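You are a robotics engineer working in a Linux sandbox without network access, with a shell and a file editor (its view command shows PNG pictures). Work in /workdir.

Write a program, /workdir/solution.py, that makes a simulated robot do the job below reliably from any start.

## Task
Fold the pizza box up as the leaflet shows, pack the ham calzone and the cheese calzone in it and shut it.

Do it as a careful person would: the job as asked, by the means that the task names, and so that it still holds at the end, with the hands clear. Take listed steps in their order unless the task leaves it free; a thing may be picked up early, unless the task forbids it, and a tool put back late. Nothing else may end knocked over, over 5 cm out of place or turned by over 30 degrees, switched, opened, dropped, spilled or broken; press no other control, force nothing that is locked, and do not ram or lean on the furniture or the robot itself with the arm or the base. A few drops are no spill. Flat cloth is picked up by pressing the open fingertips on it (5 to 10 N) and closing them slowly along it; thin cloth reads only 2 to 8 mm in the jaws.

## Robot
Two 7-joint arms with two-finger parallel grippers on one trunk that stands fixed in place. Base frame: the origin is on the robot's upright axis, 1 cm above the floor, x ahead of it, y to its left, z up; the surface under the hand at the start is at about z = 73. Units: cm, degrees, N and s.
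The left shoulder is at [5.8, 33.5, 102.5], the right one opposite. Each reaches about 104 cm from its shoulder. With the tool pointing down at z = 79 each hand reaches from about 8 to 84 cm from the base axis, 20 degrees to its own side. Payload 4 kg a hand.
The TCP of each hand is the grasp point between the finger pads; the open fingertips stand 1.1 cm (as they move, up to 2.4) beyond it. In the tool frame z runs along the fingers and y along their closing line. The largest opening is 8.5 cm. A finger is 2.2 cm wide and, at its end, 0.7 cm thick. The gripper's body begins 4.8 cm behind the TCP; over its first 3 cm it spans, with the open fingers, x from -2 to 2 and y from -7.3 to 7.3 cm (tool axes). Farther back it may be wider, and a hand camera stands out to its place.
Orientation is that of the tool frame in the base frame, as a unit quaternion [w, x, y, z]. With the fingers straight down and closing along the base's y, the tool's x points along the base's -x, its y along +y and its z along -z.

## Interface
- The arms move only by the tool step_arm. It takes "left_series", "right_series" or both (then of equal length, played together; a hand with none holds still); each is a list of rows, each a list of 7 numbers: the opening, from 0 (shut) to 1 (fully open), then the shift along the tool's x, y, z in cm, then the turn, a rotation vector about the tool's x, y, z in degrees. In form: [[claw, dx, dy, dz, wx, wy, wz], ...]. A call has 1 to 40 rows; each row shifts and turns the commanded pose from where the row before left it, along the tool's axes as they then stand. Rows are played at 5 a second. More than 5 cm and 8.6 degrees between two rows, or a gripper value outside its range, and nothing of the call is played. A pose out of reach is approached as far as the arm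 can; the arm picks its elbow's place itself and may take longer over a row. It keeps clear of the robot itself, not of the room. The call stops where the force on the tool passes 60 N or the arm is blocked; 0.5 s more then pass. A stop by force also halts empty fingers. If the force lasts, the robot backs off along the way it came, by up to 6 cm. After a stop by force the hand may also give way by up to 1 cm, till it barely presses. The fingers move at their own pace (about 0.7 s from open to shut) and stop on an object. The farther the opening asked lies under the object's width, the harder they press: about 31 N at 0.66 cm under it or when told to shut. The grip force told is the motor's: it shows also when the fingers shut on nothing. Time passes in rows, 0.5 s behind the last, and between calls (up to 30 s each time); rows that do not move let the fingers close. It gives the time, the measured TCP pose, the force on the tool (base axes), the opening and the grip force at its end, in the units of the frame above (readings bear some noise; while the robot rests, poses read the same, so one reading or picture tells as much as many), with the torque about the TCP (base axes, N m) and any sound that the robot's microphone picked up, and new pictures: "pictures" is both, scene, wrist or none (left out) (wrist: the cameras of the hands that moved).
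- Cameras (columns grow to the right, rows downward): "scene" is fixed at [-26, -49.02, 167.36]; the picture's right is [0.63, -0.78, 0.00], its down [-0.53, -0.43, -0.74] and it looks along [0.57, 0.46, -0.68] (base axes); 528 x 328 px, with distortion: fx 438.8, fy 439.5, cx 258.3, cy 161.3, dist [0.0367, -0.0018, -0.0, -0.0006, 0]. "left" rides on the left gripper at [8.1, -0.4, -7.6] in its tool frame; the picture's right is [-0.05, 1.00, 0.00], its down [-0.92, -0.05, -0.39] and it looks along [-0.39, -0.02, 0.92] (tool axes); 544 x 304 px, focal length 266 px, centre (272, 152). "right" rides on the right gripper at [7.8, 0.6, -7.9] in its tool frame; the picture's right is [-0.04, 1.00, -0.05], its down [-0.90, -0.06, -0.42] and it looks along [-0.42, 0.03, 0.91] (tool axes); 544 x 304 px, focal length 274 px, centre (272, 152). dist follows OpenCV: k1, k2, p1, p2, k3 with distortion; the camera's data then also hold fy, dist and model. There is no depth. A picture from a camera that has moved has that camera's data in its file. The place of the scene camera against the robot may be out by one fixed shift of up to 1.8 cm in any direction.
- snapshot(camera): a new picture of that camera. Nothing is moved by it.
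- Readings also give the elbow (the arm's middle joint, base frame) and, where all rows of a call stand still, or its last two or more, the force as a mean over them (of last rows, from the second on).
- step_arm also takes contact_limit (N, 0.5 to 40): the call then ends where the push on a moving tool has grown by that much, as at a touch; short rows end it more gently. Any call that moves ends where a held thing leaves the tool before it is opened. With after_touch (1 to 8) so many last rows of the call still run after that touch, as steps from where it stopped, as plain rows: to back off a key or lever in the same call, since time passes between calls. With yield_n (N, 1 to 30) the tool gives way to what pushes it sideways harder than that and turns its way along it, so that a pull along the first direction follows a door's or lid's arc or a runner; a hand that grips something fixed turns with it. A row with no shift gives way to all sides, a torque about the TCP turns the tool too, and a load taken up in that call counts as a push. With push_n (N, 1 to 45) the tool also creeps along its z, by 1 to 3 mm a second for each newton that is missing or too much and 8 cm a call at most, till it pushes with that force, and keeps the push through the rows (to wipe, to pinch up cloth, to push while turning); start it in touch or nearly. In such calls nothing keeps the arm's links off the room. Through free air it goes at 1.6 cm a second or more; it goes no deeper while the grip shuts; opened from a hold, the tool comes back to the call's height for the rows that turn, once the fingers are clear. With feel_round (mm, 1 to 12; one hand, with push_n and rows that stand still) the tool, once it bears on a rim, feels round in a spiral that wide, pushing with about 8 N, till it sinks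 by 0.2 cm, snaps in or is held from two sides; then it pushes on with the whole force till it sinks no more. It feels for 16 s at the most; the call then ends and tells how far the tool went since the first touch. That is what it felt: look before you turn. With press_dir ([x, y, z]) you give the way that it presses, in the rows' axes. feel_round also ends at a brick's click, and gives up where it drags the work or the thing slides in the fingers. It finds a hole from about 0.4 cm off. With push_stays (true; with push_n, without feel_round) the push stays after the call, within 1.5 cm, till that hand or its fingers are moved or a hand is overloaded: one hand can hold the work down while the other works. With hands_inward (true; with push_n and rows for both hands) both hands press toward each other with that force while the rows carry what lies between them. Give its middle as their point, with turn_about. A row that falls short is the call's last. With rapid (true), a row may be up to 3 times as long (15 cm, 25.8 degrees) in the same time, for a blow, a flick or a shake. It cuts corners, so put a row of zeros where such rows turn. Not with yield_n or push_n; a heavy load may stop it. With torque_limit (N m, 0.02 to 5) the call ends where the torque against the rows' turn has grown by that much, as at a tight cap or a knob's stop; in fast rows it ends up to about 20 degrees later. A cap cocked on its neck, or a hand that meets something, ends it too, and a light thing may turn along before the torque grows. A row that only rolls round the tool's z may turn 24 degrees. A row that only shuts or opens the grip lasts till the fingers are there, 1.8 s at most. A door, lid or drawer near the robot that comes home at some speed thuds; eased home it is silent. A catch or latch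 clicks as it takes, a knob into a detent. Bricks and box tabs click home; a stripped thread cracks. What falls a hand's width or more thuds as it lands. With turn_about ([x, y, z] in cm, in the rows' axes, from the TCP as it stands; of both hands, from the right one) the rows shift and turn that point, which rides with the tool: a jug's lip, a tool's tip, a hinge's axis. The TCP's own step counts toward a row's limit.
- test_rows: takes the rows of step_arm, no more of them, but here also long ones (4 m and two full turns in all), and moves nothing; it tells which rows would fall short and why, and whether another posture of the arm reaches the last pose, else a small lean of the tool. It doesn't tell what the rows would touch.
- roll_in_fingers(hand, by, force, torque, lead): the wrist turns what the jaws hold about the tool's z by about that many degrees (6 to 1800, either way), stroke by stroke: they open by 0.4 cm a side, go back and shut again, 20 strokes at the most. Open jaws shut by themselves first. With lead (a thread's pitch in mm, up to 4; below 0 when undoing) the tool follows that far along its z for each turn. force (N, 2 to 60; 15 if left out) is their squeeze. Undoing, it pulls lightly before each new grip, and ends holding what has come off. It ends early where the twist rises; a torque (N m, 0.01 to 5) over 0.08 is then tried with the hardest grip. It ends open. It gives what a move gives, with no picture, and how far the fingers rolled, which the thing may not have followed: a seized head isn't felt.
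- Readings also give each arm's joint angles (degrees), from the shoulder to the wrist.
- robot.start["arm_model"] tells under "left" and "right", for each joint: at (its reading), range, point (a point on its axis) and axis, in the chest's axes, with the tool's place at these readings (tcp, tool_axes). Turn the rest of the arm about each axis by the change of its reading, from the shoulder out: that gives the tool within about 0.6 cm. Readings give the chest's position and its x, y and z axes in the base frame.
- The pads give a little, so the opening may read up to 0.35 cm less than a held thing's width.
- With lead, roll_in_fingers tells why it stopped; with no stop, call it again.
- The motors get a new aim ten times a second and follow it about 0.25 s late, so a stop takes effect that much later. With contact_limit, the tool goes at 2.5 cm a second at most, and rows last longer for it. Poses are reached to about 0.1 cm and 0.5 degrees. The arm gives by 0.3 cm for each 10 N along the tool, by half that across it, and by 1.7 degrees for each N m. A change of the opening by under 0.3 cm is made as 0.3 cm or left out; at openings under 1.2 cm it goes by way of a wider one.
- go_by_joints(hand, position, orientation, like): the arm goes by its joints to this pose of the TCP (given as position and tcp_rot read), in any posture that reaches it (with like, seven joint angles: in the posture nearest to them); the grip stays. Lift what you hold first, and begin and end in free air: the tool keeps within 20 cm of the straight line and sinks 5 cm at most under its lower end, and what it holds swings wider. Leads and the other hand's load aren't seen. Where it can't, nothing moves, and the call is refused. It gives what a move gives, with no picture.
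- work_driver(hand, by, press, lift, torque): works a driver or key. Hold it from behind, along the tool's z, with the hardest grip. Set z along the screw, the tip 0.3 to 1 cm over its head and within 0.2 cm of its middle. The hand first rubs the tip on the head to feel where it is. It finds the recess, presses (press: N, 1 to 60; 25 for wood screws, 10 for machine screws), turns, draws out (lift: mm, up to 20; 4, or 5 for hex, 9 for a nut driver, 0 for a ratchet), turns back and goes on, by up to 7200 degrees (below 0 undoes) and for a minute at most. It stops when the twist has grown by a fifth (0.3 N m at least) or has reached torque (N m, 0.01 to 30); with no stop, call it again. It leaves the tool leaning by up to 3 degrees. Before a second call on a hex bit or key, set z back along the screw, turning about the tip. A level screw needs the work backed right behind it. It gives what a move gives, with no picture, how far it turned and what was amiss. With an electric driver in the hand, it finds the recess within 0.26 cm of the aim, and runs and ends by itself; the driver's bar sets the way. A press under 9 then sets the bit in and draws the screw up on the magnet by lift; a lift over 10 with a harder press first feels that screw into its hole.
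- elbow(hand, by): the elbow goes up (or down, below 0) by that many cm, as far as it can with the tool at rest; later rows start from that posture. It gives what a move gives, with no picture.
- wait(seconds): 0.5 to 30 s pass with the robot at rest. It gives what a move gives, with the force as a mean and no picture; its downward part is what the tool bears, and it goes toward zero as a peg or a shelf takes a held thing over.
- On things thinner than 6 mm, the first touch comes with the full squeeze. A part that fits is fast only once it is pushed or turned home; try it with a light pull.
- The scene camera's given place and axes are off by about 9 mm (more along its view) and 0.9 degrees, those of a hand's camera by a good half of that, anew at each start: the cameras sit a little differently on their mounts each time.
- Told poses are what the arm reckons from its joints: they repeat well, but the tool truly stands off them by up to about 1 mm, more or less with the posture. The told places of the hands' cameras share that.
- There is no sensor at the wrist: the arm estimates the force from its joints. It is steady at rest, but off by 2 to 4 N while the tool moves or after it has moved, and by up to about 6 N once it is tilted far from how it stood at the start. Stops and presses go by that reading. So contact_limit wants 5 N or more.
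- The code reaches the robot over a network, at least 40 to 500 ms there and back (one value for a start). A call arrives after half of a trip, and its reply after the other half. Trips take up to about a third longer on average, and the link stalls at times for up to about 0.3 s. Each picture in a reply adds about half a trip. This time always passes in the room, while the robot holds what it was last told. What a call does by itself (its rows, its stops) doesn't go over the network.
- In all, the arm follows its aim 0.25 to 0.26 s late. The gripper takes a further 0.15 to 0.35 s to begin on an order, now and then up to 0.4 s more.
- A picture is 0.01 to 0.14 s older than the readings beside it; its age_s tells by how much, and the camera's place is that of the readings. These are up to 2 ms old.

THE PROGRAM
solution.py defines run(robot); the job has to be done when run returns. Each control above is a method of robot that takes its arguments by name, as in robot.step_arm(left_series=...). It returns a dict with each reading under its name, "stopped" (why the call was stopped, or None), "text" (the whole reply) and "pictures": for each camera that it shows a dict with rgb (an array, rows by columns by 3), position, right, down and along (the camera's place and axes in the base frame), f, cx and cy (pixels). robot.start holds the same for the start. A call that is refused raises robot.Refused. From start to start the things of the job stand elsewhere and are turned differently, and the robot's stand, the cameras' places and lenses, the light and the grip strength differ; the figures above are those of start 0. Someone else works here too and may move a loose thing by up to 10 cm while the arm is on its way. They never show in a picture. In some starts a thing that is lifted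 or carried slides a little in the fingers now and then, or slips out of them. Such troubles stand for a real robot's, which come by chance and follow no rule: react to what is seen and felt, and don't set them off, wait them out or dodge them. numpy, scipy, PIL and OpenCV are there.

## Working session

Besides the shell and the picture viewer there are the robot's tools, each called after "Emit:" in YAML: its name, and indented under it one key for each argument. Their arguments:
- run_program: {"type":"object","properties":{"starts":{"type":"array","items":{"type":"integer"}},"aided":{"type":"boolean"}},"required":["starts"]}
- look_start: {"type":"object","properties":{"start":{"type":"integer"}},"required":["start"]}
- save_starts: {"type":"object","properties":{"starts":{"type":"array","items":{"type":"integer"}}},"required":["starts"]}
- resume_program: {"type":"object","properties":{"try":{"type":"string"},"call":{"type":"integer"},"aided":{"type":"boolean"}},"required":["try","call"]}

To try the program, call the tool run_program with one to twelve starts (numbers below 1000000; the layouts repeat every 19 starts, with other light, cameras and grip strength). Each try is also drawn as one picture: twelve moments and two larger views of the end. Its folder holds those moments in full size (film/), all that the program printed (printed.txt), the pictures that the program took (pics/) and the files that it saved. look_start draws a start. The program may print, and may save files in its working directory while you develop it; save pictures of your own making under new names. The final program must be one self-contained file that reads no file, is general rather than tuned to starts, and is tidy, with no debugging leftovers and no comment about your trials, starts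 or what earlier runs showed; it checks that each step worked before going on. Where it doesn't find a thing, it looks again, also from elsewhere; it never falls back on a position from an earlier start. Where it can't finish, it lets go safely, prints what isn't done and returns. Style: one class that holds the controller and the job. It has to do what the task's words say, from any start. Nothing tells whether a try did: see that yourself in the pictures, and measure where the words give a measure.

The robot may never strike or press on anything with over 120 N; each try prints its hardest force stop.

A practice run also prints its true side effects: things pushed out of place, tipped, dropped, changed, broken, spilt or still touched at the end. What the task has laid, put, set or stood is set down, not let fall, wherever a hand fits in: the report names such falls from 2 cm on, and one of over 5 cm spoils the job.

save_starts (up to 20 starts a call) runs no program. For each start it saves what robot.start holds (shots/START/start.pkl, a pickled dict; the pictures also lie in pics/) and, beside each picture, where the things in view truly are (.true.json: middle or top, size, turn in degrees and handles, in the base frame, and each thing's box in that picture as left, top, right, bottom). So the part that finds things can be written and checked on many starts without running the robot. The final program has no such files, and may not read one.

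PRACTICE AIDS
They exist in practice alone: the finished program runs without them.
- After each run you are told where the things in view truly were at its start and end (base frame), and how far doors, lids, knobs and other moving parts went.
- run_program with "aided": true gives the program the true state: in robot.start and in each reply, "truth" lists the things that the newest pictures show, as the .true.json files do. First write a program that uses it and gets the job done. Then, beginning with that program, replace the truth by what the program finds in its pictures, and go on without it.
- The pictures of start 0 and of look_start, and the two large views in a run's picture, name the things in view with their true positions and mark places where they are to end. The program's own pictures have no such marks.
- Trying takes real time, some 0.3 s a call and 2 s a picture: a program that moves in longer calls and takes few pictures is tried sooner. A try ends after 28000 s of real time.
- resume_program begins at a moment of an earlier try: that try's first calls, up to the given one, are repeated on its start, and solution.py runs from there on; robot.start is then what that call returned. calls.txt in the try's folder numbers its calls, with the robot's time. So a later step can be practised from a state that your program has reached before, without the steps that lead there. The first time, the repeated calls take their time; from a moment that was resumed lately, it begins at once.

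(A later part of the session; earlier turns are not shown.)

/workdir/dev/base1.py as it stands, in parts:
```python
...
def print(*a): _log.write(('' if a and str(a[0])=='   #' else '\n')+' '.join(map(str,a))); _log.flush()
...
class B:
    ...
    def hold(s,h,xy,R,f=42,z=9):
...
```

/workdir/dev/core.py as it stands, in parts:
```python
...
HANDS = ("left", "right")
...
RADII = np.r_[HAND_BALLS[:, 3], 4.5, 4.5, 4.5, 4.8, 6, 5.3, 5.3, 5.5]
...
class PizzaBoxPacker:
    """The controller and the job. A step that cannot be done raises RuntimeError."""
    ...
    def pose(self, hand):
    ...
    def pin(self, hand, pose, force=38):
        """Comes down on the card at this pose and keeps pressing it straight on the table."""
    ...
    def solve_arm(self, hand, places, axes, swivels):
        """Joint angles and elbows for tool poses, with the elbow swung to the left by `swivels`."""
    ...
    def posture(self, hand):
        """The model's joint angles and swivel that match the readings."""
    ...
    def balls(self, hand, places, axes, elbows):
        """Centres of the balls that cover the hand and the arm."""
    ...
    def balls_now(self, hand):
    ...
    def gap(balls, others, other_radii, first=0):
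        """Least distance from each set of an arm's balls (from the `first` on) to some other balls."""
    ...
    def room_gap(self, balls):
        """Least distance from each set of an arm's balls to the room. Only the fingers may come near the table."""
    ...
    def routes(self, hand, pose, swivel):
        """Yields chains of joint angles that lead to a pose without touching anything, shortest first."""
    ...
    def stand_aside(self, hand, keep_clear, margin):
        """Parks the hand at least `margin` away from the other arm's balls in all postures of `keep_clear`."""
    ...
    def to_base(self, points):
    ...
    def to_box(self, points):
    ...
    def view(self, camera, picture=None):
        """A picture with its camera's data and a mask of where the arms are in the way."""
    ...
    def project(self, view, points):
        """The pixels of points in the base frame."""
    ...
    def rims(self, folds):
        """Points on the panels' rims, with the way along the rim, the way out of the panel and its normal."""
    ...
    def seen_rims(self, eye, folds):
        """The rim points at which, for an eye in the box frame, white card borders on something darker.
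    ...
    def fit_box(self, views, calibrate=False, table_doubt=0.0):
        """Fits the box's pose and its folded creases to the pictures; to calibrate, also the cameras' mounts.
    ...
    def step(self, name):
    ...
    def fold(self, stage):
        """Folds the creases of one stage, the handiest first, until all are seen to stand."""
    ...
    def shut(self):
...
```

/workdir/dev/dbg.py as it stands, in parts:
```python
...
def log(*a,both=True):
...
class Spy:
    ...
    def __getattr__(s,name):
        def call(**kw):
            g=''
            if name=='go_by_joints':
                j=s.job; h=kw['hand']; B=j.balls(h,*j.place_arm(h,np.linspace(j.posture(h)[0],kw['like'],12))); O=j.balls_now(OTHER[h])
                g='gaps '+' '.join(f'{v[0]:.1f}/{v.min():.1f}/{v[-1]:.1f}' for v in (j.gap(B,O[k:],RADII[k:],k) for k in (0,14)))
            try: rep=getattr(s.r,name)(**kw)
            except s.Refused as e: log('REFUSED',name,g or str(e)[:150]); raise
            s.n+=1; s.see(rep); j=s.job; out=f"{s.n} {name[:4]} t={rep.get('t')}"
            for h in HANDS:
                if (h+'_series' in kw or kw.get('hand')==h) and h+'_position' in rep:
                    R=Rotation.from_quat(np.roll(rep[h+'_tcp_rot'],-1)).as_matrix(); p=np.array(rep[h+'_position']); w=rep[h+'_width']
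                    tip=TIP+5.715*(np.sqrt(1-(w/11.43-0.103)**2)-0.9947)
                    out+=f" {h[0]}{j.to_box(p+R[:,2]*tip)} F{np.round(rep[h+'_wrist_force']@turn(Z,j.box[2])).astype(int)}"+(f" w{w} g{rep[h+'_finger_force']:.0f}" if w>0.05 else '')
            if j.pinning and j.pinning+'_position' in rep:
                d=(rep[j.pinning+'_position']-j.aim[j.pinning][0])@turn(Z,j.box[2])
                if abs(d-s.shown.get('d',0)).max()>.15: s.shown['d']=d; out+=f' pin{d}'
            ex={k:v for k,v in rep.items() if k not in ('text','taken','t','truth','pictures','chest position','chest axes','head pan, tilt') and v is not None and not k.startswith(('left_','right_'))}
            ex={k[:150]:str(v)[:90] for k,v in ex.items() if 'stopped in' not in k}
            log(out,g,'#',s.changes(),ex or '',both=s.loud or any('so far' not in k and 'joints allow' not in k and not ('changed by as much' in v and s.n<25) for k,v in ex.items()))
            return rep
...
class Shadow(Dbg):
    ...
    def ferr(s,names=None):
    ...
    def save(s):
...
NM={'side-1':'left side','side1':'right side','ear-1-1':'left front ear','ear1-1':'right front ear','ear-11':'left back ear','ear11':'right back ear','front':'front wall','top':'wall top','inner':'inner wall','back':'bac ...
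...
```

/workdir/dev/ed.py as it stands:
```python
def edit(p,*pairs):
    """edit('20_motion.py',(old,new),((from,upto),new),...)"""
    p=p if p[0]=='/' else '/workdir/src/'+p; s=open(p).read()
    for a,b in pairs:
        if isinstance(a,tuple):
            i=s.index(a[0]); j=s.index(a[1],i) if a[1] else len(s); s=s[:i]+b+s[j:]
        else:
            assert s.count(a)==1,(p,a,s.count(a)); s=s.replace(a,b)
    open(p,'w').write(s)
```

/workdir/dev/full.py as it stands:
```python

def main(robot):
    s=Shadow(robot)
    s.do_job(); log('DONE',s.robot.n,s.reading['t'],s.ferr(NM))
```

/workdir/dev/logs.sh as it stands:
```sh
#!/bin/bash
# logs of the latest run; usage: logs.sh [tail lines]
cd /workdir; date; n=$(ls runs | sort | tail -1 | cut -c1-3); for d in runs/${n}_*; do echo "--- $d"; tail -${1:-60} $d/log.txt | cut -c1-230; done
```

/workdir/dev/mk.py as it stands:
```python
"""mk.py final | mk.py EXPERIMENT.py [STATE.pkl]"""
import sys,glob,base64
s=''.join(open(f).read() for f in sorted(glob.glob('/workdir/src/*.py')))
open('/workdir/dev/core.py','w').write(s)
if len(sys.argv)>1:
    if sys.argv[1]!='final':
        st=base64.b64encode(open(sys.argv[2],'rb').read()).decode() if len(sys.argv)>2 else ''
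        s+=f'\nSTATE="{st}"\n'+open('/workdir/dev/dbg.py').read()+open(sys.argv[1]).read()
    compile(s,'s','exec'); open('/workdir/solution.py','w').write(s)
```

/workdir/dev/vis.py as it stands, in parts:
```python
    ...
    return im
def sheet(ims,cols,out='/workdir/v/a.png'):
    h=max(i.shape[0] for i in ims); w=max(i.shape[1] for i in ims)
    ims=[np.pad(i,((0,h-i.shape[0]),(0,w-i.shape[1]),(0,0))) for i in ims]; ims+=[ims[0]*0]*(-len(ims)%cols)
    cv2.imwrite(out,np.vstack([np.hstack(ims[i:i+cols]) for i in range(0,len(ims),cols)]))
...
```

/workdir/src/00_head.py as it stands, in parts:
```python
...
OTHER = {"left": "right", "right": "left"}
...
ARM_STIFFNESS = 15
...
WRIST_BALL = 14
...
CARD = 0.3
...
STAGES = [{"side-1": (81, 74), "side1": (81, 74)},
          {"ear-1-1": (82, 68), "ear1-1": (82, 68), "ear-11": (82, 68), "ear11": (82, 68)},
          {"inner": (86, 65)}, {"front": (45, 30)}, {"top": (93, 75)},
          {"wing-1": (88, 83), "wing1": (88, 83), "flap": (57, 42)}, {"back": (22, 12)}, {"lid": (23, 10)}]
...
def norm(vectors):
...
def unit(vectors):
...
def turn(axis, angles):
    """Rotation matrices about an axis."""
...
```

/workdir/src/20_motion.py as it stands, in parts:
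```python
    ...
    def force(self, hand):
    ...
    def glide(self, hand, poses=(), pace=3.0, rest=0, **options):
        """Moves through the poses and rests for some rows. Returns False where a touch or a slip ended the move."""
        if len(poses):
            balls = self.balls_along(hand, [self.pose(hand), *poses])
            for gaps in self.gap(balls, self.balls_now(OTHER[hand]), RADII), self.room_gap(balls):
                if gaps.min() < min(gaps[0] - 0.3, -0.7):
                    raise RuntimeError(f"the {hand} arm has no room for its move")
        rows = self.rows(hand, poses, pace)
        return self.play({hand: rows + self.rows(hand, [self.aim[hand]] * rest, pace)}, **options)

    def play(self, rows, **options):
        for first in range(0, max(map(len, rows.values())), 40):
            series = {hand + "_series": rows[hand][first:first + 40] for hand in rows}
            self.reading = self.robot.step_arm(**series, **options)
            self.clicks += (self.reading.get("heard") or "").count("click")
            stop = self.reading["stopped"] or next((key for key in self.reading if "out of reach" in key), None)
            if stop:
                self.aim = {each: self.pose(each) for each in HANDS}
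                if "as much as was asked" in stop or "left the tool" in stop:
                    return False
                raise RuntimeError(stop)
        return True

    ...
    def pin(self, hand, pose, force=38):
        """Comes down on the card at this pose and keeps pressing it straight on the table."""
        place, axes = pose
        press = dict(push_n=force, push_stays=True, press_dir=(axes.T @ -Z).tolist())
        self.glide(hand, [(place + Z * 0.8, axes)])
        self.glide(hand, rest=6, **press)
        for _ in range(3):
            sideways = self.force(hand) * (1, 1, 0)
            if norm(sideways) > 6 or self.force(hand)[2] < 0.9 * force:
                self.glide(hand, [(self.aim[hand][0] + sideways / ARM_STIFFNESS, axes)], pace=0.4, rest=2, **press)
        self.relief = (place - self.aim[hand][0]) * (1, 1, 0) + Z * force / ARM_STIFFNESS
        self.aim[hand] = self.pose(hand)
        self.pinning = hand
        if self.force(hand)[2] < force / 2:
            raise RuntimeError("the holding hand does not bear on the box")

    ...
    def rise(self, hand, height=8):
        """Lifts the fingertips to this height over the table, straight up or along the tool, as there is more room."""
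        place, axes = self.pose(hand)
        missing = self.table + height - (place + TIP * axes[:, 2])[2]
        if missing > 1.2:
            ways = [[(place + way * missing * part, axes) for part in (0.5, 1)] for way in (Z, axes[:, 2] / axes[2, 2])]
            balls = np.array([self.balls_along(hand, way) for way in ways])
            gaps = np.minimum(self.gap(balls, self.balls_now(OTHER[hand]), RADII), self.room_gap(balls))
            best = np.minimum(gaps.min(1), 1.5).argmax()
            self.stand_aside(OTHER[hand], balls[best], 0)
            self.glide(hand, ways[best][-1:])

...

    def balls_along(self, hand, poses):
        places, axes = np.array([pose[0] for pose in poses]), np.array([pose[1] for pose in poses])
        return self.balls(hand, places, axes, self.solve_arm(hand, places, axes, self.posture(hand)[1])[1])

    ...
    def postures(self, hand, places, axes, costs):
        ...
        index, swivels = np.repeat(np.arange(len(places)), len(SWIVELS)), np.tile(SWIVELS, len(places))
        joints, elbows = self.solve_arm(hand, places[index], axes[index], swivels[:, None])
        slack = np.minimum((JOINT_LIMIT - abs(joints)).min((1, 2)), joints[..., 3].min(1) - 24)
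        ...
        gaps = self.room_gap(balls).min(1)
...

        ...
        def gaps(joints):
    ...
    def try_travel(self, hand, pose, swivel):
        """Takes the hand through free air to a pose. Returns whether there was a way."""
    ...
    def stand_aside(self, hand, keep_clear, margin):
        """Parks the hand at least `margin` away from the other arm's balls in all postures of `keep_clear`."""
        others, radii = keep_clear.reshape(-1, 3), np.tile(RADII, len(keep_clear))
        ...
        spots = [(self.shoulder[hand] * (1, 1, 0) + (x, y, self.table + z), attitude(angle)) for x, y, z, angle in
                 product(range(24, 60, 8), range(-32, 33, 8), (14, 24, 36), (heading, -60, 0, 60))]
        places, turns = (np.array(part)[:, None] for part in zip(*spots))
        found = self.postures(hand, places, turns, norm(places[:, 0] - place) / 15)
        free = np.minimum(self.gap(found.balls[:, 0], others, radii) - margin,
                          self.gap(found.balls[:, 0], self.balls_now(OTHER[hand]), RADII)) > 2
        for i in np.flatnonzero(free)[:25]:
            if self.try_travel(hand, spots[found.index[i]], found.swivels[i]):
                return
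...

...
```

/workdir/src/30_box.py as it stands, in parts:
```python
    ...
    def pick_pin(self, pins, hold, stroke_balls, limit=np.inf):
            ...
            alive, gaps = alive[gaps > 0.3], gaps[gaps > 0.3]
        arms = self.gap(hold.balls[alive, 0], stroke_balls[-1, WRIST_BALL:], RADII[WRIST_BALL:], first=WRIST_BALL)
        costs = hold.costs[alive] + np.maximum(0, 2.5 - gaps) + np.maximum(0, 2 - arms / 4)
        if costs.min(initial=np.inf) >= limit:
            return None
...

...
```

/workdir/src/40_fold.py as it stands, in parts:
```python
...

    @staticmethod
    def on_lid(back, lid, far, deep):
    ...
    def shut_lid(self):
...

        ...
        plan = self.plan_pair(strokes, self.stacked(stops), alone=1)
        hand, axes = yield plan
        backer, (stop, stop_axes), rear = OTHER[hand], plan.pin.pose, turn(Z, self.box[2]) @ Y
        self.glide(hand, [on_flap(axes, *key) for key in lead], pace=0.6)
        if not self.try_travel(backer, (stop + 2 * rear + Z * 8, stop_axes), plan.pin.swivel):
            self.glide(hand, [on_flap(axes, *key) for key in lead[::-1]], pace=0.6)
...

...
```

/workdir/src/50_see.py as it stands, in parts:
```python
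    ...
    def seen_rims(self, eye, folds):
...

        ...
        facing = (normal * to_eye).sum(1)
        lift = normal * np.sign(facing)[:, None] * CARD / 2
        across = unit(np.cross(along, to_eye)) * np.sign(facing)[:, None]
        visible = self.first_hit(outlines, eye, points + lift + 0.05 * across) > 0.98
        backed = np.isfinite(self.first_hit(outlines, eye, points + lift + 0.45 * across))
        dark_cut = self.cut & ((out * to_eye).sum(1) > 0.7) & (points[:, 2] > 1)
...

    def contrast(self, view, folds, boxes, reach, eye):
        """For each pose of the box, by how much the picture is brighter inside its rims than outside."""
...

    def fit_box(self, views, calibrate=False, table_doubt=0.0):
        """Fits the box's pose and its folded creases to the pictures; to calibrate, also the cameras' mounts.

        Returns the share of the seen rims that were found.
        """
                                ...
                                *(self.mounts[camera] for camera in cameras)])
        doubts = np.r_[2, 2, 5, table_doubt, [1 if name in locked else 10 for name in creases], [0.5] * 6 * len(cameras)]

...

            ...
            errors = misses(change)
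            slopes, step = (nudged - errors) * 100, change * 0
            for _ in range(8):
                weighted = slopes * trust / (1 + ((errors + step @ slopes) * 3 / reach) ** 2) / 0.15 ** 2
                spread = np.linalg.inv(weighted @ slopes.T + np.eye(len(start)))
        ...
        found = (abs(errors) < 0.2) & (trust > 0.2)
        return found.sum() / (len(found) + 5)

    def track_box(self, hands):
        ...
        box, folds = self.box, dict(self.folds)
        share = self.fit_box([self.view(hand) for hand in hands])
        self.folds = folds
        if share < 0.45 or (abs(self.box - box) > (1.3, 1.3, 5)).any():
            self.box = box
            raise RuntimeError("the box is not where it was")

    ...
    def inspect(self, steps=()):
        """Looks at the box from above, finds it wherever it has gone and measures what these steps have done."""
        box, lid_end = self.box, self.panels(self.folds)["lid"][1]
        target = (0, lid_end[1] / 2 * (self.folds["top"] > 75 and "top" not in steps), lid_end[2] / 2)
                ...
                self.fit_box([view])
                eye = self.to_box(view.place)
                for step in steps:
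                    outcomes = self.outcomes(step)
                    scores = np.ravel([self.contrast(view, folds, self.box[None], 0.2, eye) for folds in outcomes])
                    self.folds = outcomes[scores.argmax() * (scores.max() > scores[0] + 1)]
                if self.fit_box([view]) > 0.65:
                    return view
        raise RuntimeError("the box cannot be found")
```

```bash
cd /workdir; dev/logs.sh | grep -v "turn_ear\|touch_blank"
```

```text
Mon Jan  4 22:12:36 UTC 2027
--- runs/054_start0
  track 14 0.84 moved[ 0.4  0.2 -0.1] err[-0.3  0.3  0.2]
survey 17 box[  43.    13.2 -129. ] err[0.  0.2 0.1] table 73.03/73.05
17 raise_panel side-1  l c1.5 lean 0 26
42 raise_panel side1  r c2.5 lean 14 26
  inspect 66 0.96 err[-0.1  0.1  0.1] LS=81/81 RS=82/81
  inspect 127 0.90 err[-0.   0.1  0. ] LFE=106/84 RFE=83/82 LBE=85/85 RBE=84/84
127 crease_inner_wall  r c2.5 lean 14 14
  inspect 152 0.93 err[0.  0.  0.5] LFE=106/84 IW=86/86
152 raise_front  r c1.7 lean 14 14
  inspect 173 0.97 err[-0.   0.   0.4] LFE=106/84 FW=45/43
173 roll_inner_wall  r c1.7 lean 12 14
199 step t=466.4 r[ 1.9 -7.4  2.1] F[-1  3  0] w1.6 g0 pin[-0.   0.  -0.3]  # LS=90 RS=90 WT=95 IW=86 {"right joints allow a turn about the tool's z of": '[360.0, -50.0]', 'heard': 'click, click'}
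  inspect 208 0.80 err[-0.1 -0.1  0.3] WT=93/93
212 slide_box [  44.7   30.1 -187.8] l c0.2 lean 0 
  inspect 223 0.86 err[-0.1  0.2  0.4] 
223 raise_panel wing-1  l c2.4 lean 0 26
248 raise_panel wing1  r c2.5 lean 14 26
271 raise_panel flap  r c4.0 lean 0 26
  inspect 296 0.86 err[-0.1 -0.1 -0. ] LW=89/89 RW=90/89 FL=59/58
296 crease_back  l c1.2 lean 20 14
!! 297 the left hand finds no room to stand aside < perform perform take_places travel stand_aside
--- runs/054_start10
  track 13 0.82 moved[-0.6  0.2 -0.3] err[-0.6 -0.5 -0.6]
survey 16 box[ 50.   11.2 -59.4] err[-0.  -0.1 -0.5] table 73.52/73.55
16 raise_panel side-1  l c2.2 lean 0 26
39 raise_panel side1  r c4.3 lean 0 26
  inspect 66 0.93 err[-0.1 -0.  -0.4] LS=82/82 RS=80/80
  track 81 0.64 moved[ 0.1 -0.4 -0.2] err[ 0.6  0.2 -0.6]
  inspect 123 0.88 err[ 0.1 -0.  -0.7] LFE=85/84 RFE=108/85 LBE=83/82 RBE=85/83
123 crease_inner_wall  r c1.6 lean 0 26
  inspect 145 0.82 err[-0.2  0.  -0.7] RFE=108/85 IW=85/86
145 raise_front  r c1.1 lean 0 26
  inspect 164 0.90 err[-0.1  0.  -0.4] RFE=108/85 FW=44/43
164 roll_inner_wall  r c2.2 lean 24 14
179 step t=409.3 r[-2.  -6.8  5. ] F[-1 -3  2] w3.46 g0  # LS=77 RS=78 RFE=96 FW=88 IW=85 {'stopped': 'stopped in row 2 (right hand): the held thing left the tool; the commanded pose is now the', "right joints allow a turn about t
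191 step t=428.8 r[-1.9 -7.4  2.9] F[-2  2  0] w1.58 g0 pin[-0.   0.1 -0.2]  # RS=89 WT=84 IW=96 {"right joints allow a turn about the tool's z of": '[270.0, -140.0]', 'heard': 'click, click'}
  inspect 200 0.74 err[ 0.1 -0.2 -0.4] RBE=95/83 WT=93/87
200 raise_panel wing1  r c3.9 lean 28 14
  track 208 0.72 moved[0.6 0.3 0.3] err[-0.1  0.5 -0.2]
225 raise_panel wing-1  l c3.6 lean 0 26
230 step t=510.9 r[ 2.9 17.8  0.6] F[ 2 -2  1]  #  {'stopped': 'stopped in row 5 (right hand): the arm was blocked (hand on something outside); the comman', "right joints allow a turn about the tool's z of": '[110.0, -300.0]', 'st
!! 230 stopped in row 5 (right hand): the arm was blocked (hand on something outside); the commanded pose is now the  < perform perform take_places pin glide play
--- runs/054_start12
survey 16 box[ 54.9  13.  -97.9] err[ 0.1  0.2 -0. ] table 74.92/74.95
16 raise_panel side-1  l c1.5 lean 0 26
40 raise_panel side1  r c2.4 lean 0 26
  inspect 66 0.95 err[ 0.1  0.  -0.2] LS=81/81 RS=82/81
  inspect 124 0.93 err[0.1 0.  0.1] LFE=102/83 RFE=84/84 LBE=85/84 RBE=84/83
124 crease_inner_wall  l c2.1 lean 14 14
  inspect 147 0.93 err[ 0.2 -0.1  0. ] LFE=106/83 IW=86/87
147 raise_front  r c1.8 lean 0 26
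  inspect 167 0.90 err[ 0.  -0.  -0.3] LFE=110/83 FW=44/43
167 roll_inner_wall  r c1.8 lean 0 26
182 step t=448.3 r[ 2.  -6.5  3.8] F[-2  1  0] w3.07 g0  # LS=84 RS=84 FW=85 WT=13 IW=108 {'stopped': 'stopped in row 3 (right hand): the held thing left the tool; the commanded pose is now the', "right joints allow a turn about t
195 step t=474.2 r[ 1.9 -7.5  1.8] F[-2  0  0] w1.61 g0 pin[ 0.   0.1 -0.3]  # LS=89 RS=89 WT=92 IW=89 {"right joints allow a turn about the tool's z of": '[60.0, -350.0]', 'heard': 'click, click'}
  inspect 204 0.83 err[ 0.1 -0.2  0.1] WT=93/93
208 slide_box [ 48.9  -4.6 -17. ] l c0.3 lean 0 
  inspect 220 0.90 err[ 0.  -0.  -0.1] 
220 raise_panel flap  l c1.5 lean 0 26
244 raise_panel wing1  l c2.1 lean 0 26
266 raise_panel wing-1  r c2.5 lean 14 26
  inspect 294 0.88 err[0. 0. 0.] LW=89/89 RW=88/88 FL=59/57
294 crease_back  l c0.9 lean 20 14
306 step t=748.6 l[ 7.2 13.4  9.7] F[ 1  2 -8] w0.31 g35  # LBE=87 RBE=87 LID=-17 {"left joints allow a turn about the tool's z of": '[120.0, 0.0]', 'the left forearm leant on something, up to 19 N': ''}
307 step t=750.7 l[ 7.2 16.5  6.7] F[-2 -5 -1] w0.31 g34  # LBE=84 RBE=84 LID=3 RW=90 {"left joints allow a turn about the tool's z of": '[120.0, -150.0]', 'the right forearm leant on something, up to 5 N': ''}
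  inspect 315 0.90 err[ 0.   0.1 -0.2] BW=20/23
318 slide_box [ 52.2   9.2 -38. ] l c0.2 lean 0 
  inspect 329 0.88 err[ 0.   0.1 -0.3] 
329 raise_back  l c2.8 lean 0 38
  inspect 346 0.81 err[ 0.1  0.2 -0. ] LID=23/22
348 slide_box [ 52.8   6.4 152. ] l c0.1 lean 0 
  inspect 361 0.77 err[ 0.  -0.1 -0. ] 
  inspect 363 0.80 err[ 0.  -0.3 -0. ] 
365 pack [65.6 -7.1 75.9] 45 -2.9 r c2.0 (np.float64(17.260975398698974), 6.3)
  inspect 381 0.84 err[-0.1 -0.3  0.1] BW=32/44 LID=32/22 RW=79/88
384 pack [ 74.  -13.5  75.9] 207 2.9 r c3.8 (np.float64(35.272922148181266), 6.3)
  inspect 402 0.84 err[-0.  -0.4  0.1] BW=30/44 LID=33/22 RW=79/88
402 shut_lid  l c1.3 lean 0 17
!! 409 the left hand finds no free way < perform perform take_places travel
--- runs/054_start8
survey 17 box[ 40.5  12.5 -89.3] err[-0.1  0.  -0.1] table 74.67/74.65
17 raise_panel side-1  l c1.7 lean 0 26
!! 39 the work is out of reach < perform perform take_places
  inspect 42 0.96 err[-0.2 -0.1 -0.1] LS=82/82 RS=0/0
44 slide_box [ 44.8  16.5 -19.4] r c0.6 lean 0 
  inspect 56 0.95 err[-0.1  0.1 -0.1] 
56 raise_panel side1  l c2.2 lean 0 26
  inspect 83 0.95 err[-0.2  0.1 -0.2] LS=82/82 RS=80/80
  inspect 142 0.88 err[-0.2  0.1 -0.1] LFE=78/85 RFE=106/84 LBE=85/84 RBE=82/82
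142 crease_inner_wall  r c3.1 lean 0 26
  inspect 163 0.82 err[-0.1  0.2 -0.1] RFE=108/84 IW=84/86
163 raise_front  r c1.2 lean 0 26
  inspect 182 0.93 err[-0.   0.1  0.1] RFE=109/84 FW=45/43
182 roll_inner_wall  r c1.8 lean 24 14
  track 191 0.80 moved[ 0.2 -0.3  1.6] err[ 0.  -0.4  1.9]
196 step t=429.2 r[ 1.9 -6.7  5.4] F[ 1 -1 -1] w3.68 g1  # LFE=89 RFE=89 FW=79 IW=82 {'stopped': 'stopped in row 2 (right hand): the held thing left the tool; the commanded pose is now the', "right joints allow a turn about the to
210 step t=450.3 r[ 2.  -7.1  2.9] F[1 1 0] w1.6 g0 pin[ 0.   0.2 -0.3]  # LS=89 RS=89 WT=90 IW=90 {"right joints allow a turn about the tool's z of": '[150.0, -260.0]', 'heard': 'click, click'}
  inspect 219 0.76 err[ 0.  -0.1  0.1] LBE=97/84 WT=93/91
221 slide_box [61.   9.4 80.6] l c0.7 lean 0 
  inspect 233 0.92 err[0.1 0.1 0.1] 
233 raise_panel wing1  l c2.4 lean 0 26
256 raise_panel flap  r c2.5 lean 0 26
  track 265 0.94 moved[-0.2 -0.  -0.3] err[-0.2  0.5 -0.2]
282 raise_panel wing-1  r c3.9 lean 28 14
  track 285 0.90 moved[-0.1  0.2  0.4] err[-0.   0.4 -0.2]
  inspect 309 0.94 err[ 0.   0.3 -0.2] LW=88/88 RW=90/90 FL=56/52
309 crease_back  r c0.8 lean 10 14
  inspect 330 0.89 err[ 0.1  0.4 -0. ] BW=20/20
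335 slide_box [ 41.3  11.9 -68.3] l c0.3 lean 0 
  inspect 347 0.85 err[-0.2 -0.  -0.2] 
347 raise_back  l c2.7 lean 0 38
  track 356 0.71 moved[-0.  -0.3  0.7] err[ 0.3 -0.5  0.8]
  inspect 365 0.80 err[-0.1 -0.2  0.1] LID=27/24
  inspect 367 0.79 err[-0.2 -0.1  0.2] 
374 pack [ 44.4 -10.1  75.7] 204 -2.9 l c1.9 (np.float64(-1.8312523359313388), 6.3)
  inspect 390 0.76 err[-0.2 -0.2  0.2] RBE=77/86
394 pack [53.6 -9.3 75.7] 111 2.9 r c2.6 (np.float64(-88.85255613436132), 6.3)
404 step t=860.3 r[24.3  3.5  1.2] F[2 1 0] w4.36 g4  #  {'stopped': 'stopped in row 2 (right hand): the held thing left the tool; the commanded pose is now the', "right joints allow a turn about the tool's z of": '[310.0, -130.0]
  inspect 412 0.67 err[-0.1 -0.2  0. ] RBE=77/86
412 shut_lid  l c1.7 lean 0 28
  track 414 0.00 moved[0. 0. 0.] err[-0.1 -0.2  0. ]
!! 414 the box is not where it was < perform perform take_places track_box track_box
```

```bash
cd /workdir; python3 - <<'E'
import re
for st in (8,12):
    L=[l for l in open(f'runs/054_start{st}/calls.txt')]
    T=[(int(l.split()[0]),float(l.split()[1])) for l in L if l[0].isdigit()]
    print(st,[(b[0],round(b[1]-a[1])) for a,b in zip(T,T[1:]) if b[1]-a[1]>11])
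E
ls -l --time-style=full-iso runs/054_start12/{view4.pkl,state402.pkl,film.png,solution.py} runs/054_start10/film.png runs/053*/film.png| cut -c24-; awk '$1>=226 && $1<=231' runs/054_start10/all.txt | cut -c1-100;  awk '$1>=296 && $1<=308' runs/054_start12/all.txt | cut -c1-110
```

```text
8 [(5, 14), (45, 21), (222, 22)]
12 [(5, 14), (209, 15), (330, 15)]
t  865018 1970-01-01 00:00:00.000000000 +0000 runs/053_start10/film.png
t 1378873 1970-01-01 00:00:00.000000000 +0000 runs/054_start10/film.png
t 1401059 1970-01-01 00:00:00.000000000 +0000 runs/054_start12/film.png
t   89163 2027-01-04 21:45:02.277051810 +0000 runs/054_start12/solution.py
t    7841 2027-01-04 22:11:19.034576368 +0000 runs/054_start12/state402.pkl
t   10104 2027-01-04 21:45:21.135752796 +0000 runs/054_start12/view4.pkl
226 go_b t=503.9 r[ 3.  17.2  8.8] F[ 2 -1 -2] gaps 4.7/3.0/3.0 13.9/13.9/14.4 #  
227 snap t=None  #  
228 step t=506.8 r[ 2.9 17.3  1.6] F[2 0 0]  #  {"right joints allow a turn about the tool's z of": 
229 step t=508.7 r[ 2.9 17.7  0.5] F[  3 -13  26]  # piz[ 51.1  11.7  73.7 -59.    0. ] {"right join
230 step t=510.9 r[ 2.9 17.8  0.6] F[ 2 -2  1]  #  {'stopped': 'stopped in row 5 (right hand): the a
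231 snap t=None  #  
296 snap t=None  #  
297 step t=727.6 r[-2.5 -2.2  1.3] F[-2  2  1]  #  {"right joints allow a turn about the tool's z of": '[360.0
298 step t=729.7 r[-2.5 -2.1  0.4] F[-7 -7 39]  #  {"right joints allow a turn about the tool's z of": '[360.0
299 step t=731.5 r[-2.5 -2.1  0.4] F[ 0 -1 37]  #  {"right joints allow a turn about the tool's z of": '[360.0
300 go_b t=735.5 l[ 7.1 19.7  8.3] F[0 0 0] gaps 9.5/9.5/12.9 16.8/16.8/22.0 #  
301 snap t=None  #  
302 snap t=None  #  
303 step t=739.6 l[ 7.1 19.8  8.2] F[ 0  0 -1] w2.47 g0  #  {"left joints allow a turn about the tool's z of":
304 step t=742.3 l[ 7.2 18.7  1.4] F[ 0  0 -1] w2.47 g0  #  {"left joints allow a turn about the tool's z of":
305 step t=744.3 l[ 7.  18.7  1.4] F[-2 -1  2] w0.29 g34  #  {"left joints allow a turn about the tool's z of"
306 step t=748.6 l[ 7.2 13.4  9.7] F[ 1  2 -8] w0.31 g35  # LBE=87 RBE=87 LID=-17 {"left joints allow a turn a
307 step t=750.7 l[ 7.2 16.5  6.7] F[-2 -5 -1] w0.31 g34  # LBE=84 RBE=84 LID=3 RW=90 {"left joints allow a tu
308 step t=753.8 l[ 7.2 16.5  6.7] F[ 0  0 -1] w2.47 g0  # LID=-3 RW=88 {"left joints allow a turn about the t
```

View /workdir/runs/054_start8/film.png

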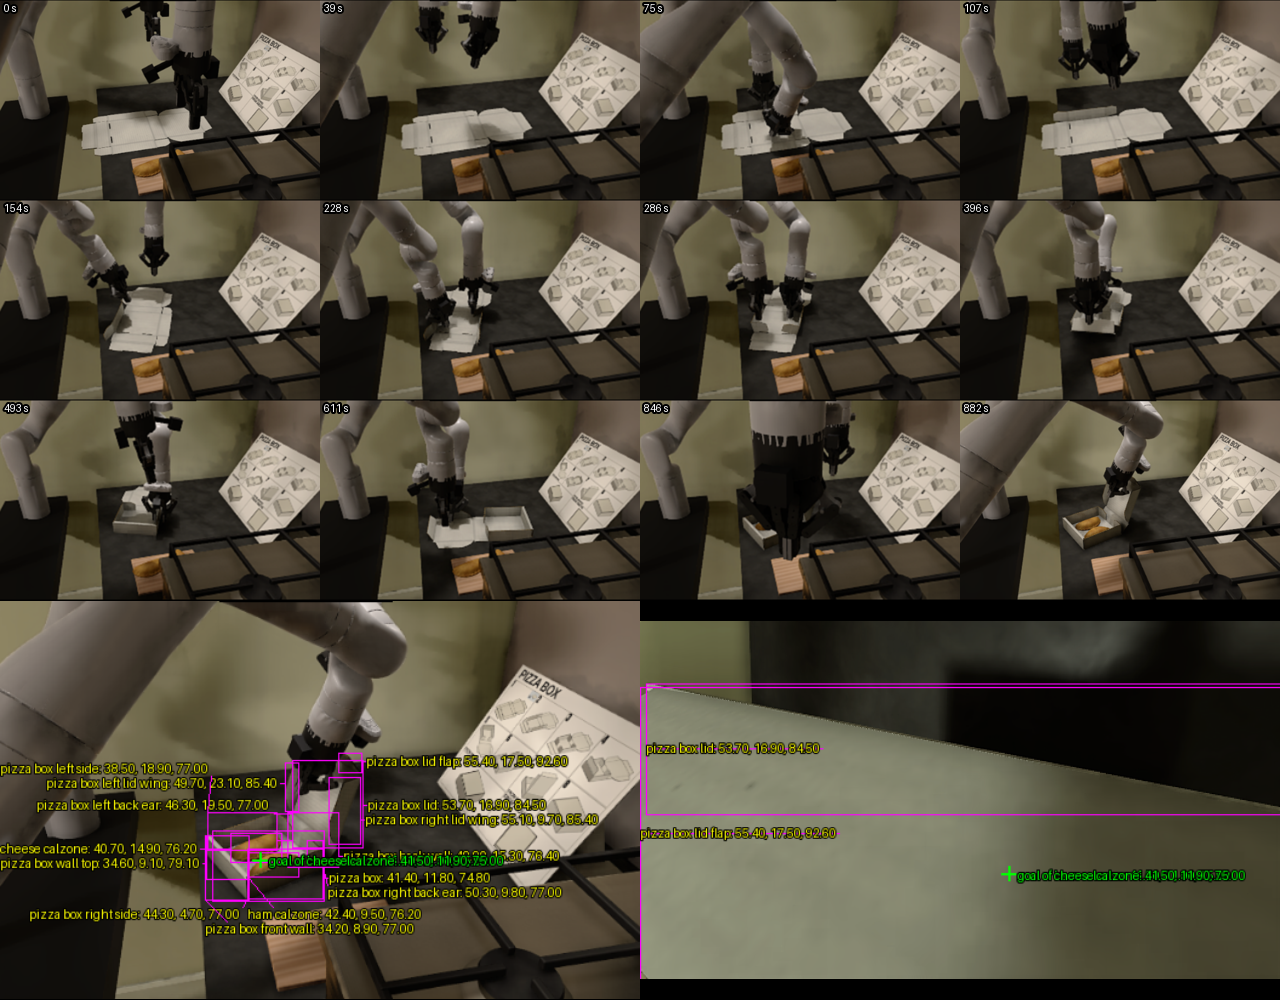

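```bash
cd /workdir/dev; cat > off.py <<'E'
"""Offline access to the views saved by Shadow."""
import sys,glob,pickle,json,time
from core import *
from PIL import Image
np.set_printoptions(precision=1,suppress=True,linewidth=200)
def load(run,n):
    d=f'/workdir/runs/{run}'; reading,T,B,D=pickle.load(open(f'{d}/view{n}.pkl','rb'))
    s=PizzaBoxPacker.__new__(PizzaBoxPacker); s.__dict__.update(D); s.reading=reading; s.T=T; s.B=B
    ns=sorted(int(f.split('view')[-1][:-4]) for f in glob.glob(d+'/view*.pkl'))
    f=[p for p in sorted(glob.glob(d+'/pics/*.png')) if '/000_' not in p][ns.index(n)]
    pic=json.load(open(f[:-4]+'.json')); pic['rgb']=np.array(Image.open(f).convert('RGB')); s.file=f
    s.v=s.view(f.split('_')[-1][:-4],pic); s.v.rgb=pic['rgb']
    return s
def overlay(s,v=None,k=2):
    v=v or s.v; im=cv2.resize(v.rgb,None,fx=k,fy=k,interpolation=cv2.INTER_CUBIC)
    keep,lift,_=s.seen_rims(s.to_box(v.place),s.folds)
    for p in s.project(v,s.to_base(s.rims(s.folds)[0][keep]+lift)): cv2.circle(im,tuple(np.int32((p+.5)*k)),2,(255,0,0),-1)
    return im
def sheet(ims,cols=2,out='/workdir/v/a.png'):
    ims=list(ims); ims+= [ims[0]*0]*(-len(ims)%cols)
    Image.fromarray(np.vstack([np.hstack(ims[i:i+cols]) for i in range(0,len(ims),cols)])).save(out)
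E
ls ../runs/054_start0/pics | tail -4; cat $(ls ../runs/054_start0/pics/*left.json | tail -1) | head -c 500; echo; python3 - <<'E'
from off import *
s=load('054_start0',296)
for h in HANDS: print(h,s.pose(h)[0],s.reading[h+'_joint angles'],s.posture(h)[1],s.room_gap(s.balls_now(h)))
print(s.gap(s.balls_now('left'),s.balls_now('right'),RADII))
p=next(s.step('back')); print(p.hand,p.pin.pose[0],p.pin.swivel)
def tt(h,pose,sw):
    r=next(s.routes(h,pose,sw),None); print(' try',pose[0],sw,s.solve_arm(h,*pose,np.array(sw))[0],r is not None); return r is not None
s.try_travel=tt
b=p.pin.balls; keep=np.vstack([b,b+Z*8])
print(s.gap(s.balls_now('left'),keep.reshape(-1,3),np.tile(RADII,2)))
print(tt('right',(p.pin.pose[0]+Z*8,p.pin.pose[1]),p.pin.swivel))
n=[0]
def t2(*a):
    n[0]+=1
    return tt(*a) if n[0]<5 else False
s.try_travel=t2
try: s.stand_aside('left',keep,1.5)
except RuntimeError as e: print(e,n)
s=load('054_start12',294); p=next(s.step('back'))
print(p.swivel,p.pin.swivel,s.gap(p.balls,p.pin.balls[0],RADII),s.gap(p.balls,p.pin.balls[0,14:],RADII[14:],14)); print(s.solve_arm(p.hand,np.array([q[0] for q in p.poses]),np.array([q[1] for q in p.poses]),np.array(p.swivel))[0])
E
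```

```text
342_left.json
342_left.png
344_scene.json
344_scene.png
{"position": [44.42, 17.74, 105.09], "right": [-0.548, -0.8353, 0.0431], "down": [-0.8157, 0.5451, 0.1934], "along": [-0.185, 0.0708, -0.9802], "f": 266.3, "cx": 272.0, "cy": 152.0, "age_s": 0.028}
left [38.5 20.2 96.1] [13.5, 4.6, -3.0, 120.5, -7.6, 44.4, 18.4] 1.0 10.37967705252062
right [30. -1. 87.] [53.6, 25.5, 0.8, 110.3, -0.4, 44.2, -112.4] -1.0 7.840000000000001
12.412907683644296
left [41.7 33.4 76. ] 0
-5.600269855046795
 try [41.7 33.4 84. ] 0 [ 65.6  66.8   0.   32.5  10.   70.6 -75. ] False
False
 try [46. 17. 97.] 0 [21.8 20.7  0.  95.5  0.  63.8  7.8] True
0 0 [12.7 10.5  2.7  6.8] [21.6 19.   2.7  8.3]
[[ 14.4  48.4   0.   69.  -11.2  63.5  97.6]
 [ 15.5  53.5   0.   72.3 -12.2  55.   98.5]
 [ 41.2  57.9   0.   52.9  27.3  83.3  59.1]
 [ 35.5  51.3   0.   57.7  19.3  78.3  66.3]]
```

```bash
cd /workdir/dev; python3 - <<'E'
from off import *
ims=[]
for r,n in (('054_start12',147),('054_start12',402),('054_start8',412),('054_start8',219)):
    s=load(r,n); print(s.fit_box([s.v])); ims.append(overlay(s)[:,200:900])
sheet(ims)
E
```

```text
0.9444444444444444
0.7991452991452992
0.6680672268907563
0.764367816091954
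```

View /workdir/v/a.png

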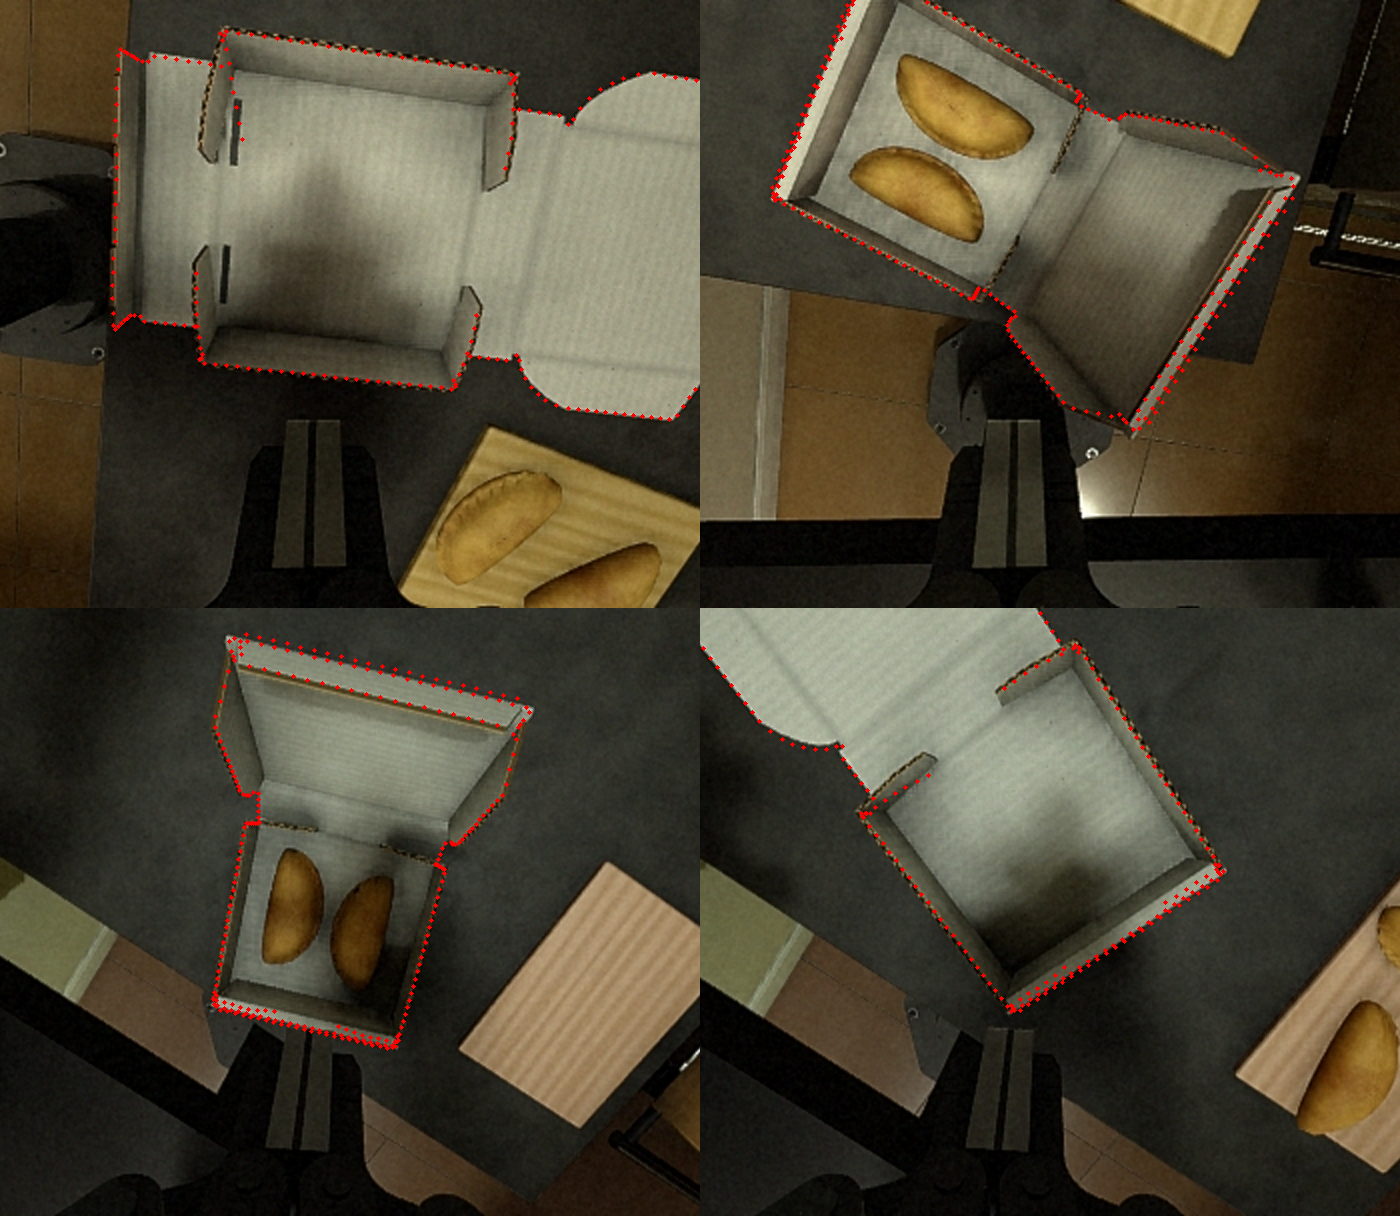

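```bash
cd /workdir/dev; cat > ev.py <<'E'
from off import *
import os
R=[]
for d in sorted(glob.glob('/workdir/runs/'+sys.argv[1]+'_*')):
    for n in sorted(int(f.split('view')[-1][:-4]) for f in glob.glob(d+'/view*.pkl')):
        if n<18: continue
        s=load(os.path.basename(d),n); e=s.to_box(s.v.place)
        if 'pizza box' not in s.T or e[2]<22 or abs(e[0])>18: continue
        sh=s.fit_box([s.v]); q=(s.box-s.B+180)%360-180; q[:2]=(q*(1,1,0)@turn(Z,s.box[2]))[:2]
        R.append(((s.folds['top']>75)+1*(s.folds['lid']>5),sh,*q))
R=np.array(R); np.set_printoptions(precision=2)
for k in range(3):
    r=R[R[:,0]==k]; print(k,len(r),'share',r[:,1].mean().round(2),r[:,1].min().round(2),'bias',r[:,2:].mean(0),'sd',r[:,2:].std(0),'max',abs(r[:,2:]).max(0))
E
python3 ev.py 054
python3 - <<'E'
from ed import edit
edit('50_see.py',('''        lift = normal * np.sign(facing)[:, None] * CARD / 2
        across = unit(np.cross(along, to_eye)) * np.sign(facing)[:, None]
''','''        across = unit(np.cross(along, to_eye)) * np.sign(facing)[:, None]
        lift = np.where(self.cut[:, None], normal * np.sign(facing)[:, None], across) * CARD / 2
'''),("[1 if name in locked else 10 for","[1 if name in locked else 4 for"),
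("            slopes, step = (nudged - errors) * 100, change * 0\n","            slopes, step = (nudged - errors) * 100, change * 0\n            slopes[4:4 + len(creases)] *= reach < 0.5\n"))
E
python3 mk.py; python3 ev.py 054;  python3 - <<'E'
from off import *
ims=[]
for r,n in (('054_start12',363),('054_start8',412)):
    s=load(r,n); print(s.fit_box([s.v]),{k:round(v) for k,v in s.folds.items()}); ims.append(overlay(s)[:,200:900])
sheet(ims)
E
```

```text
0 18 share 0.92 0.81 bias [-0.04  0.04 -0.11] sd [0.13 0.07 0.31] max [0.23 0.23 0.71]
1 18 share 0.83 0.63 bias [-0.01  0.03 -0.15] sd [0.1  0.17 0.37] max [0.23 0.43 1.41]
2 10 share 0.79 0.67 bias [-0.07 -0.11  0.04] sd [0.09 0.17 0.07] max [0.24 0.39 0.16]
0 18 share 0.91 0.8 bias [-0.04  0.04 -0.12] sd [0.13 0.07 0.31] max [0.23 0.2  0.72]
1 18 share 0.81 0.6 bias [-0.01  0.05 -0.14] sd [0.1  0.11 0.24] max [0.24 0.26 0.78]
2 10 share 0.85 0.78 bias [-0.08  0.09 -0.02] sd [0.09 0.07 0.08] max [0.23 0.25 0.14]
0.8467741935483871 {'side-1': 89, 'side1': 88, 'ear-1-1': 89, 'ear1-1': 90, 'ear-11': 89, 'ear11': 89, 'inner': 86, 'front': 90, 'top': 92, 'wing-1': 88, 'wing1': 84, 'flap': 57, 'back': 39, 'lid': 28}
0.7759336099585062 {'side-1': 87, 'side1': 88, 'ear-1-1': 89, 'ear1-1': 89, 'ear-11': 78, 'ear11': 77, 'inner': 86, 'front': 89, 'top': 91, 'wing-1': 85, 'wing1': 88, 'flap': 51, 'back': 42, 'lid': 28}
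```

```bash
cd /workdir/dev; python3 - <<'E'
from ed import edit
edit('/workdir/dev/dbg.py',("if 'stopped in' not in k}","if 'stopped in' not in k and 'joints allow' not in k}"),("and 'joints allow' not in k and not (","and 'left the tool' not in v and not ("))
edit('20_motion.py',
('''                if "as much as was asked" in stop or "left the tool" in stop:''','''                if "as much as was asked" in stop or "left the tool" in stop or "blocked" in stop and "push_n" in options:'''),
(("        press = dict(push_n","        self.relief ="),'''        press = dict(push_stays=True, press_dir=(axes.T @ -Z).tolist())
        self.glide(hand, [(place + Z * 0.8, axes)])
        for _ in range(6):
            sideways, bearing = self.force(hand) * (1, 1, 0), self.force(hand)[2]
            if norm(sideways) < 6 and bearing > 0.9 * force:
                break
            eased = [(self.aim[hand][0] + sideways / ARM_STIFFNESS, axes)] if bearing > 10 else []
            if not self.glide(hand, eased, pace=0.4, rest=2 if eased else 6, push_n=force, **press):
                force *= 0.75
'''),
(("    def balls_along(","    @staticmethod"),'''    def follow(self, hand, places, axes, swivels):
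        """Joint angles and elbows along strokes (..., key poses, ...): the elbow swings so that the joints move least."""
        keys = []
        for pose in zip(np.moveaxis(places, -2, 0), np.moveaxis(axes, -3, 0)):
            if keys:
                joints, nudged = (self.solve_arm(hand, *pose, swivels + nudge)[0] for nudge in (0, 1))
                slope, change = (np.array([nudged - joints, joints - keys[-1][0]]) + 90) % 180 - 90
                swivels = swivels - np.clip((slope * change).sum(-1) / (slope ** 2).sum(-1), -30, 30)
            keys.append(self.solve_arm(hand, *pose, swivels))
        return [np.stack(part, -2) for part in zip(*keys)]

    def balls_along(self, hand, poses):
        places, axes = (np.array([pose[part] for pose in (self.pose(hand), *poses)]) for part in (0, 1))
        return self.balls(hand, places, axes, self.follow(hand, places, axes, self.posture(hand)[1])[1])

'''),
("self.balls_along(hand, [self.pose(hand), *poses])","self.balls_along(hand, poses)"),
("[self.balls_along(hand, way) for way in ways]","[self.balls_along(hand, way)[1:] for way in ways]"),
("self.solve_arm(hand, places[index], axes[index], swivels[:, None])","self.follow(hand, places[index], axes[index], swivels)"),
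('''Parks the hand at least `margin` away from the other arm's balls in all postures of `keep_clear`.''','''Parks the hand well away from the other arm's postures in `keep_clear` if it is within `margin` of them.'''),
("product(range(24, 60, 8), range(-32, 33, 8), (14, 24, 36), (heading, -60, 0, 60))","product(range(16, 60, 8), range(-32, 33, 8), (14, 24, 34, 44), (heading, -60, 0, 60))"),
(("        free = np.minimum(self.gap(found.balls","            if self.try_travel(hand, spots"),'''        gaps = np.minimum(self.gap(found.balls[:, 0], others, radii),
                          self.gap(found.balls[:, 0], self.balls_now(OTHER[hand]), RADII) + 1)
        costs = found.costs + np.maximum(12 - gaps, 0) * (margin + 2) / 8
        for i in [i for i in costs.argsort() if gaps[i] > 3][:25]:
'''))
edit('30_box.py',(("        arms = self.gap(hold.balls","        if costs.min(initial"),'''        arm = stroke_balls[:, WRIST_BALL:]
        arms = self.gap(hold.balls[alive, 0], arm.reshape(-1, 3), np.tile(RADII[WRIST_BALL:], len(arm)), first=WRIST_BALL)
        costs = hold.costs[alive] + np.maximum(0, 2.5 - gaps) + np.maximum(0, 3 - arms / 3) ** 2
'''))
edit('40_fold.py',('''        hand, axes = yield plan
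        backer, (stop, stop_axes), rear = OTHER[hand], plan.pin.pose,''','''        backing, plan.pin = getattr(plan, "pin", None), None
        hand, axes = yield plan
        backer, (stop, stop_axes), rear = OTHER[hand], backing.pose,'''),("stop_axes), plan.pin.swivel)","stop_axes), backing.swivel)"))
edit('50_see.py',("calibrate=False, table_doubt=0.0):","calibrate=False, table_doubt=0.0, credit=0):"),
("        Returns the share of the seen rims that were found.","        Returns the share of the seen rim points that were found, with `credit` more counted as found."),
("found.sum() / (len(found) + 5)","(found.sum() + credit) / (len(found) + 5)"),
("for hand in hands])\n        self.folds = folds","for hand in hands], credit=8)\n        self.folds = folds"),
("box, lid_end = self.box, self.panels","box, folds, lid_end = self.box, dict(self.folds), self.panels"),
("            self.box = box\n            view =","            self.box, self.folds = box, dict(folds)\n            view ="),
("                eye = self.to_box(view.place)\n                for step","                eye, self.folds = self.to_box(view.place), dict(folds)\n                for step"),
("self.contrast(view, folds, self.box[None], 0.2, eye) for folds in outcomes","self.contrast(view, each, self.box[None], 0.2, eye) for each in outcomes"),
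("                if self.fit_box([view]) > 0.65:\n","                if self.fit_box([view]) > 0.62:\n                    self.folds = self.folds if steps else folds\n"))
open('/workdir/dev/rest.py','w').write('''
def main(robot):
    s=Shadow(robot); s.robot.loud=LOUD; s.patience=PAT
    for st in STAGES: s.fold(st)
    s.shut(); log('DONE',s.robot.n,s.reading['t'],s.ferr(NM))
''')
E
cat > res.sh <<'E'
#!/bin/bash
# res.sh RUN CALL LOUD PATIENCE: build a solution that carries on from a saved state
cd /workdir; (echo "LOUD=${3:-0}; PAT=${4:-0}"; cat dev/rest.py) > /tmp/rest.py; python3 dev/mk.py /tmp/rest.py runs/$1/state$2.pkl
E
chmod +x res.sh; ./res.sh 054_start8 412 1; python3 - <<'E'
from off import *
for r,n in (('054_start12',294),('054_start0',296)):
    s=load(r,n); p=next(s.step('back'))
    print(p.hand,p.cost,p.swivel,p.pin.swivel,s.gap(p.balls,p.pin.balls[0],RADII),s.gap(p.balls,p.pin.balls[0,14:],RADII[14:],14))
print(s.balls_along('left',[s.pose('left')]).shape)
E
```

```text
left 1.1198221618844229 15 -15 [15.4 13.5  2.5  5.9] [30.4 27.7  8.7 14.7]
left 4.3496052671572345 0 -15 [6.6 4.6 2.7 5.2] [6.6 4.6 7.  8.3]
(2, 24, 3)
```

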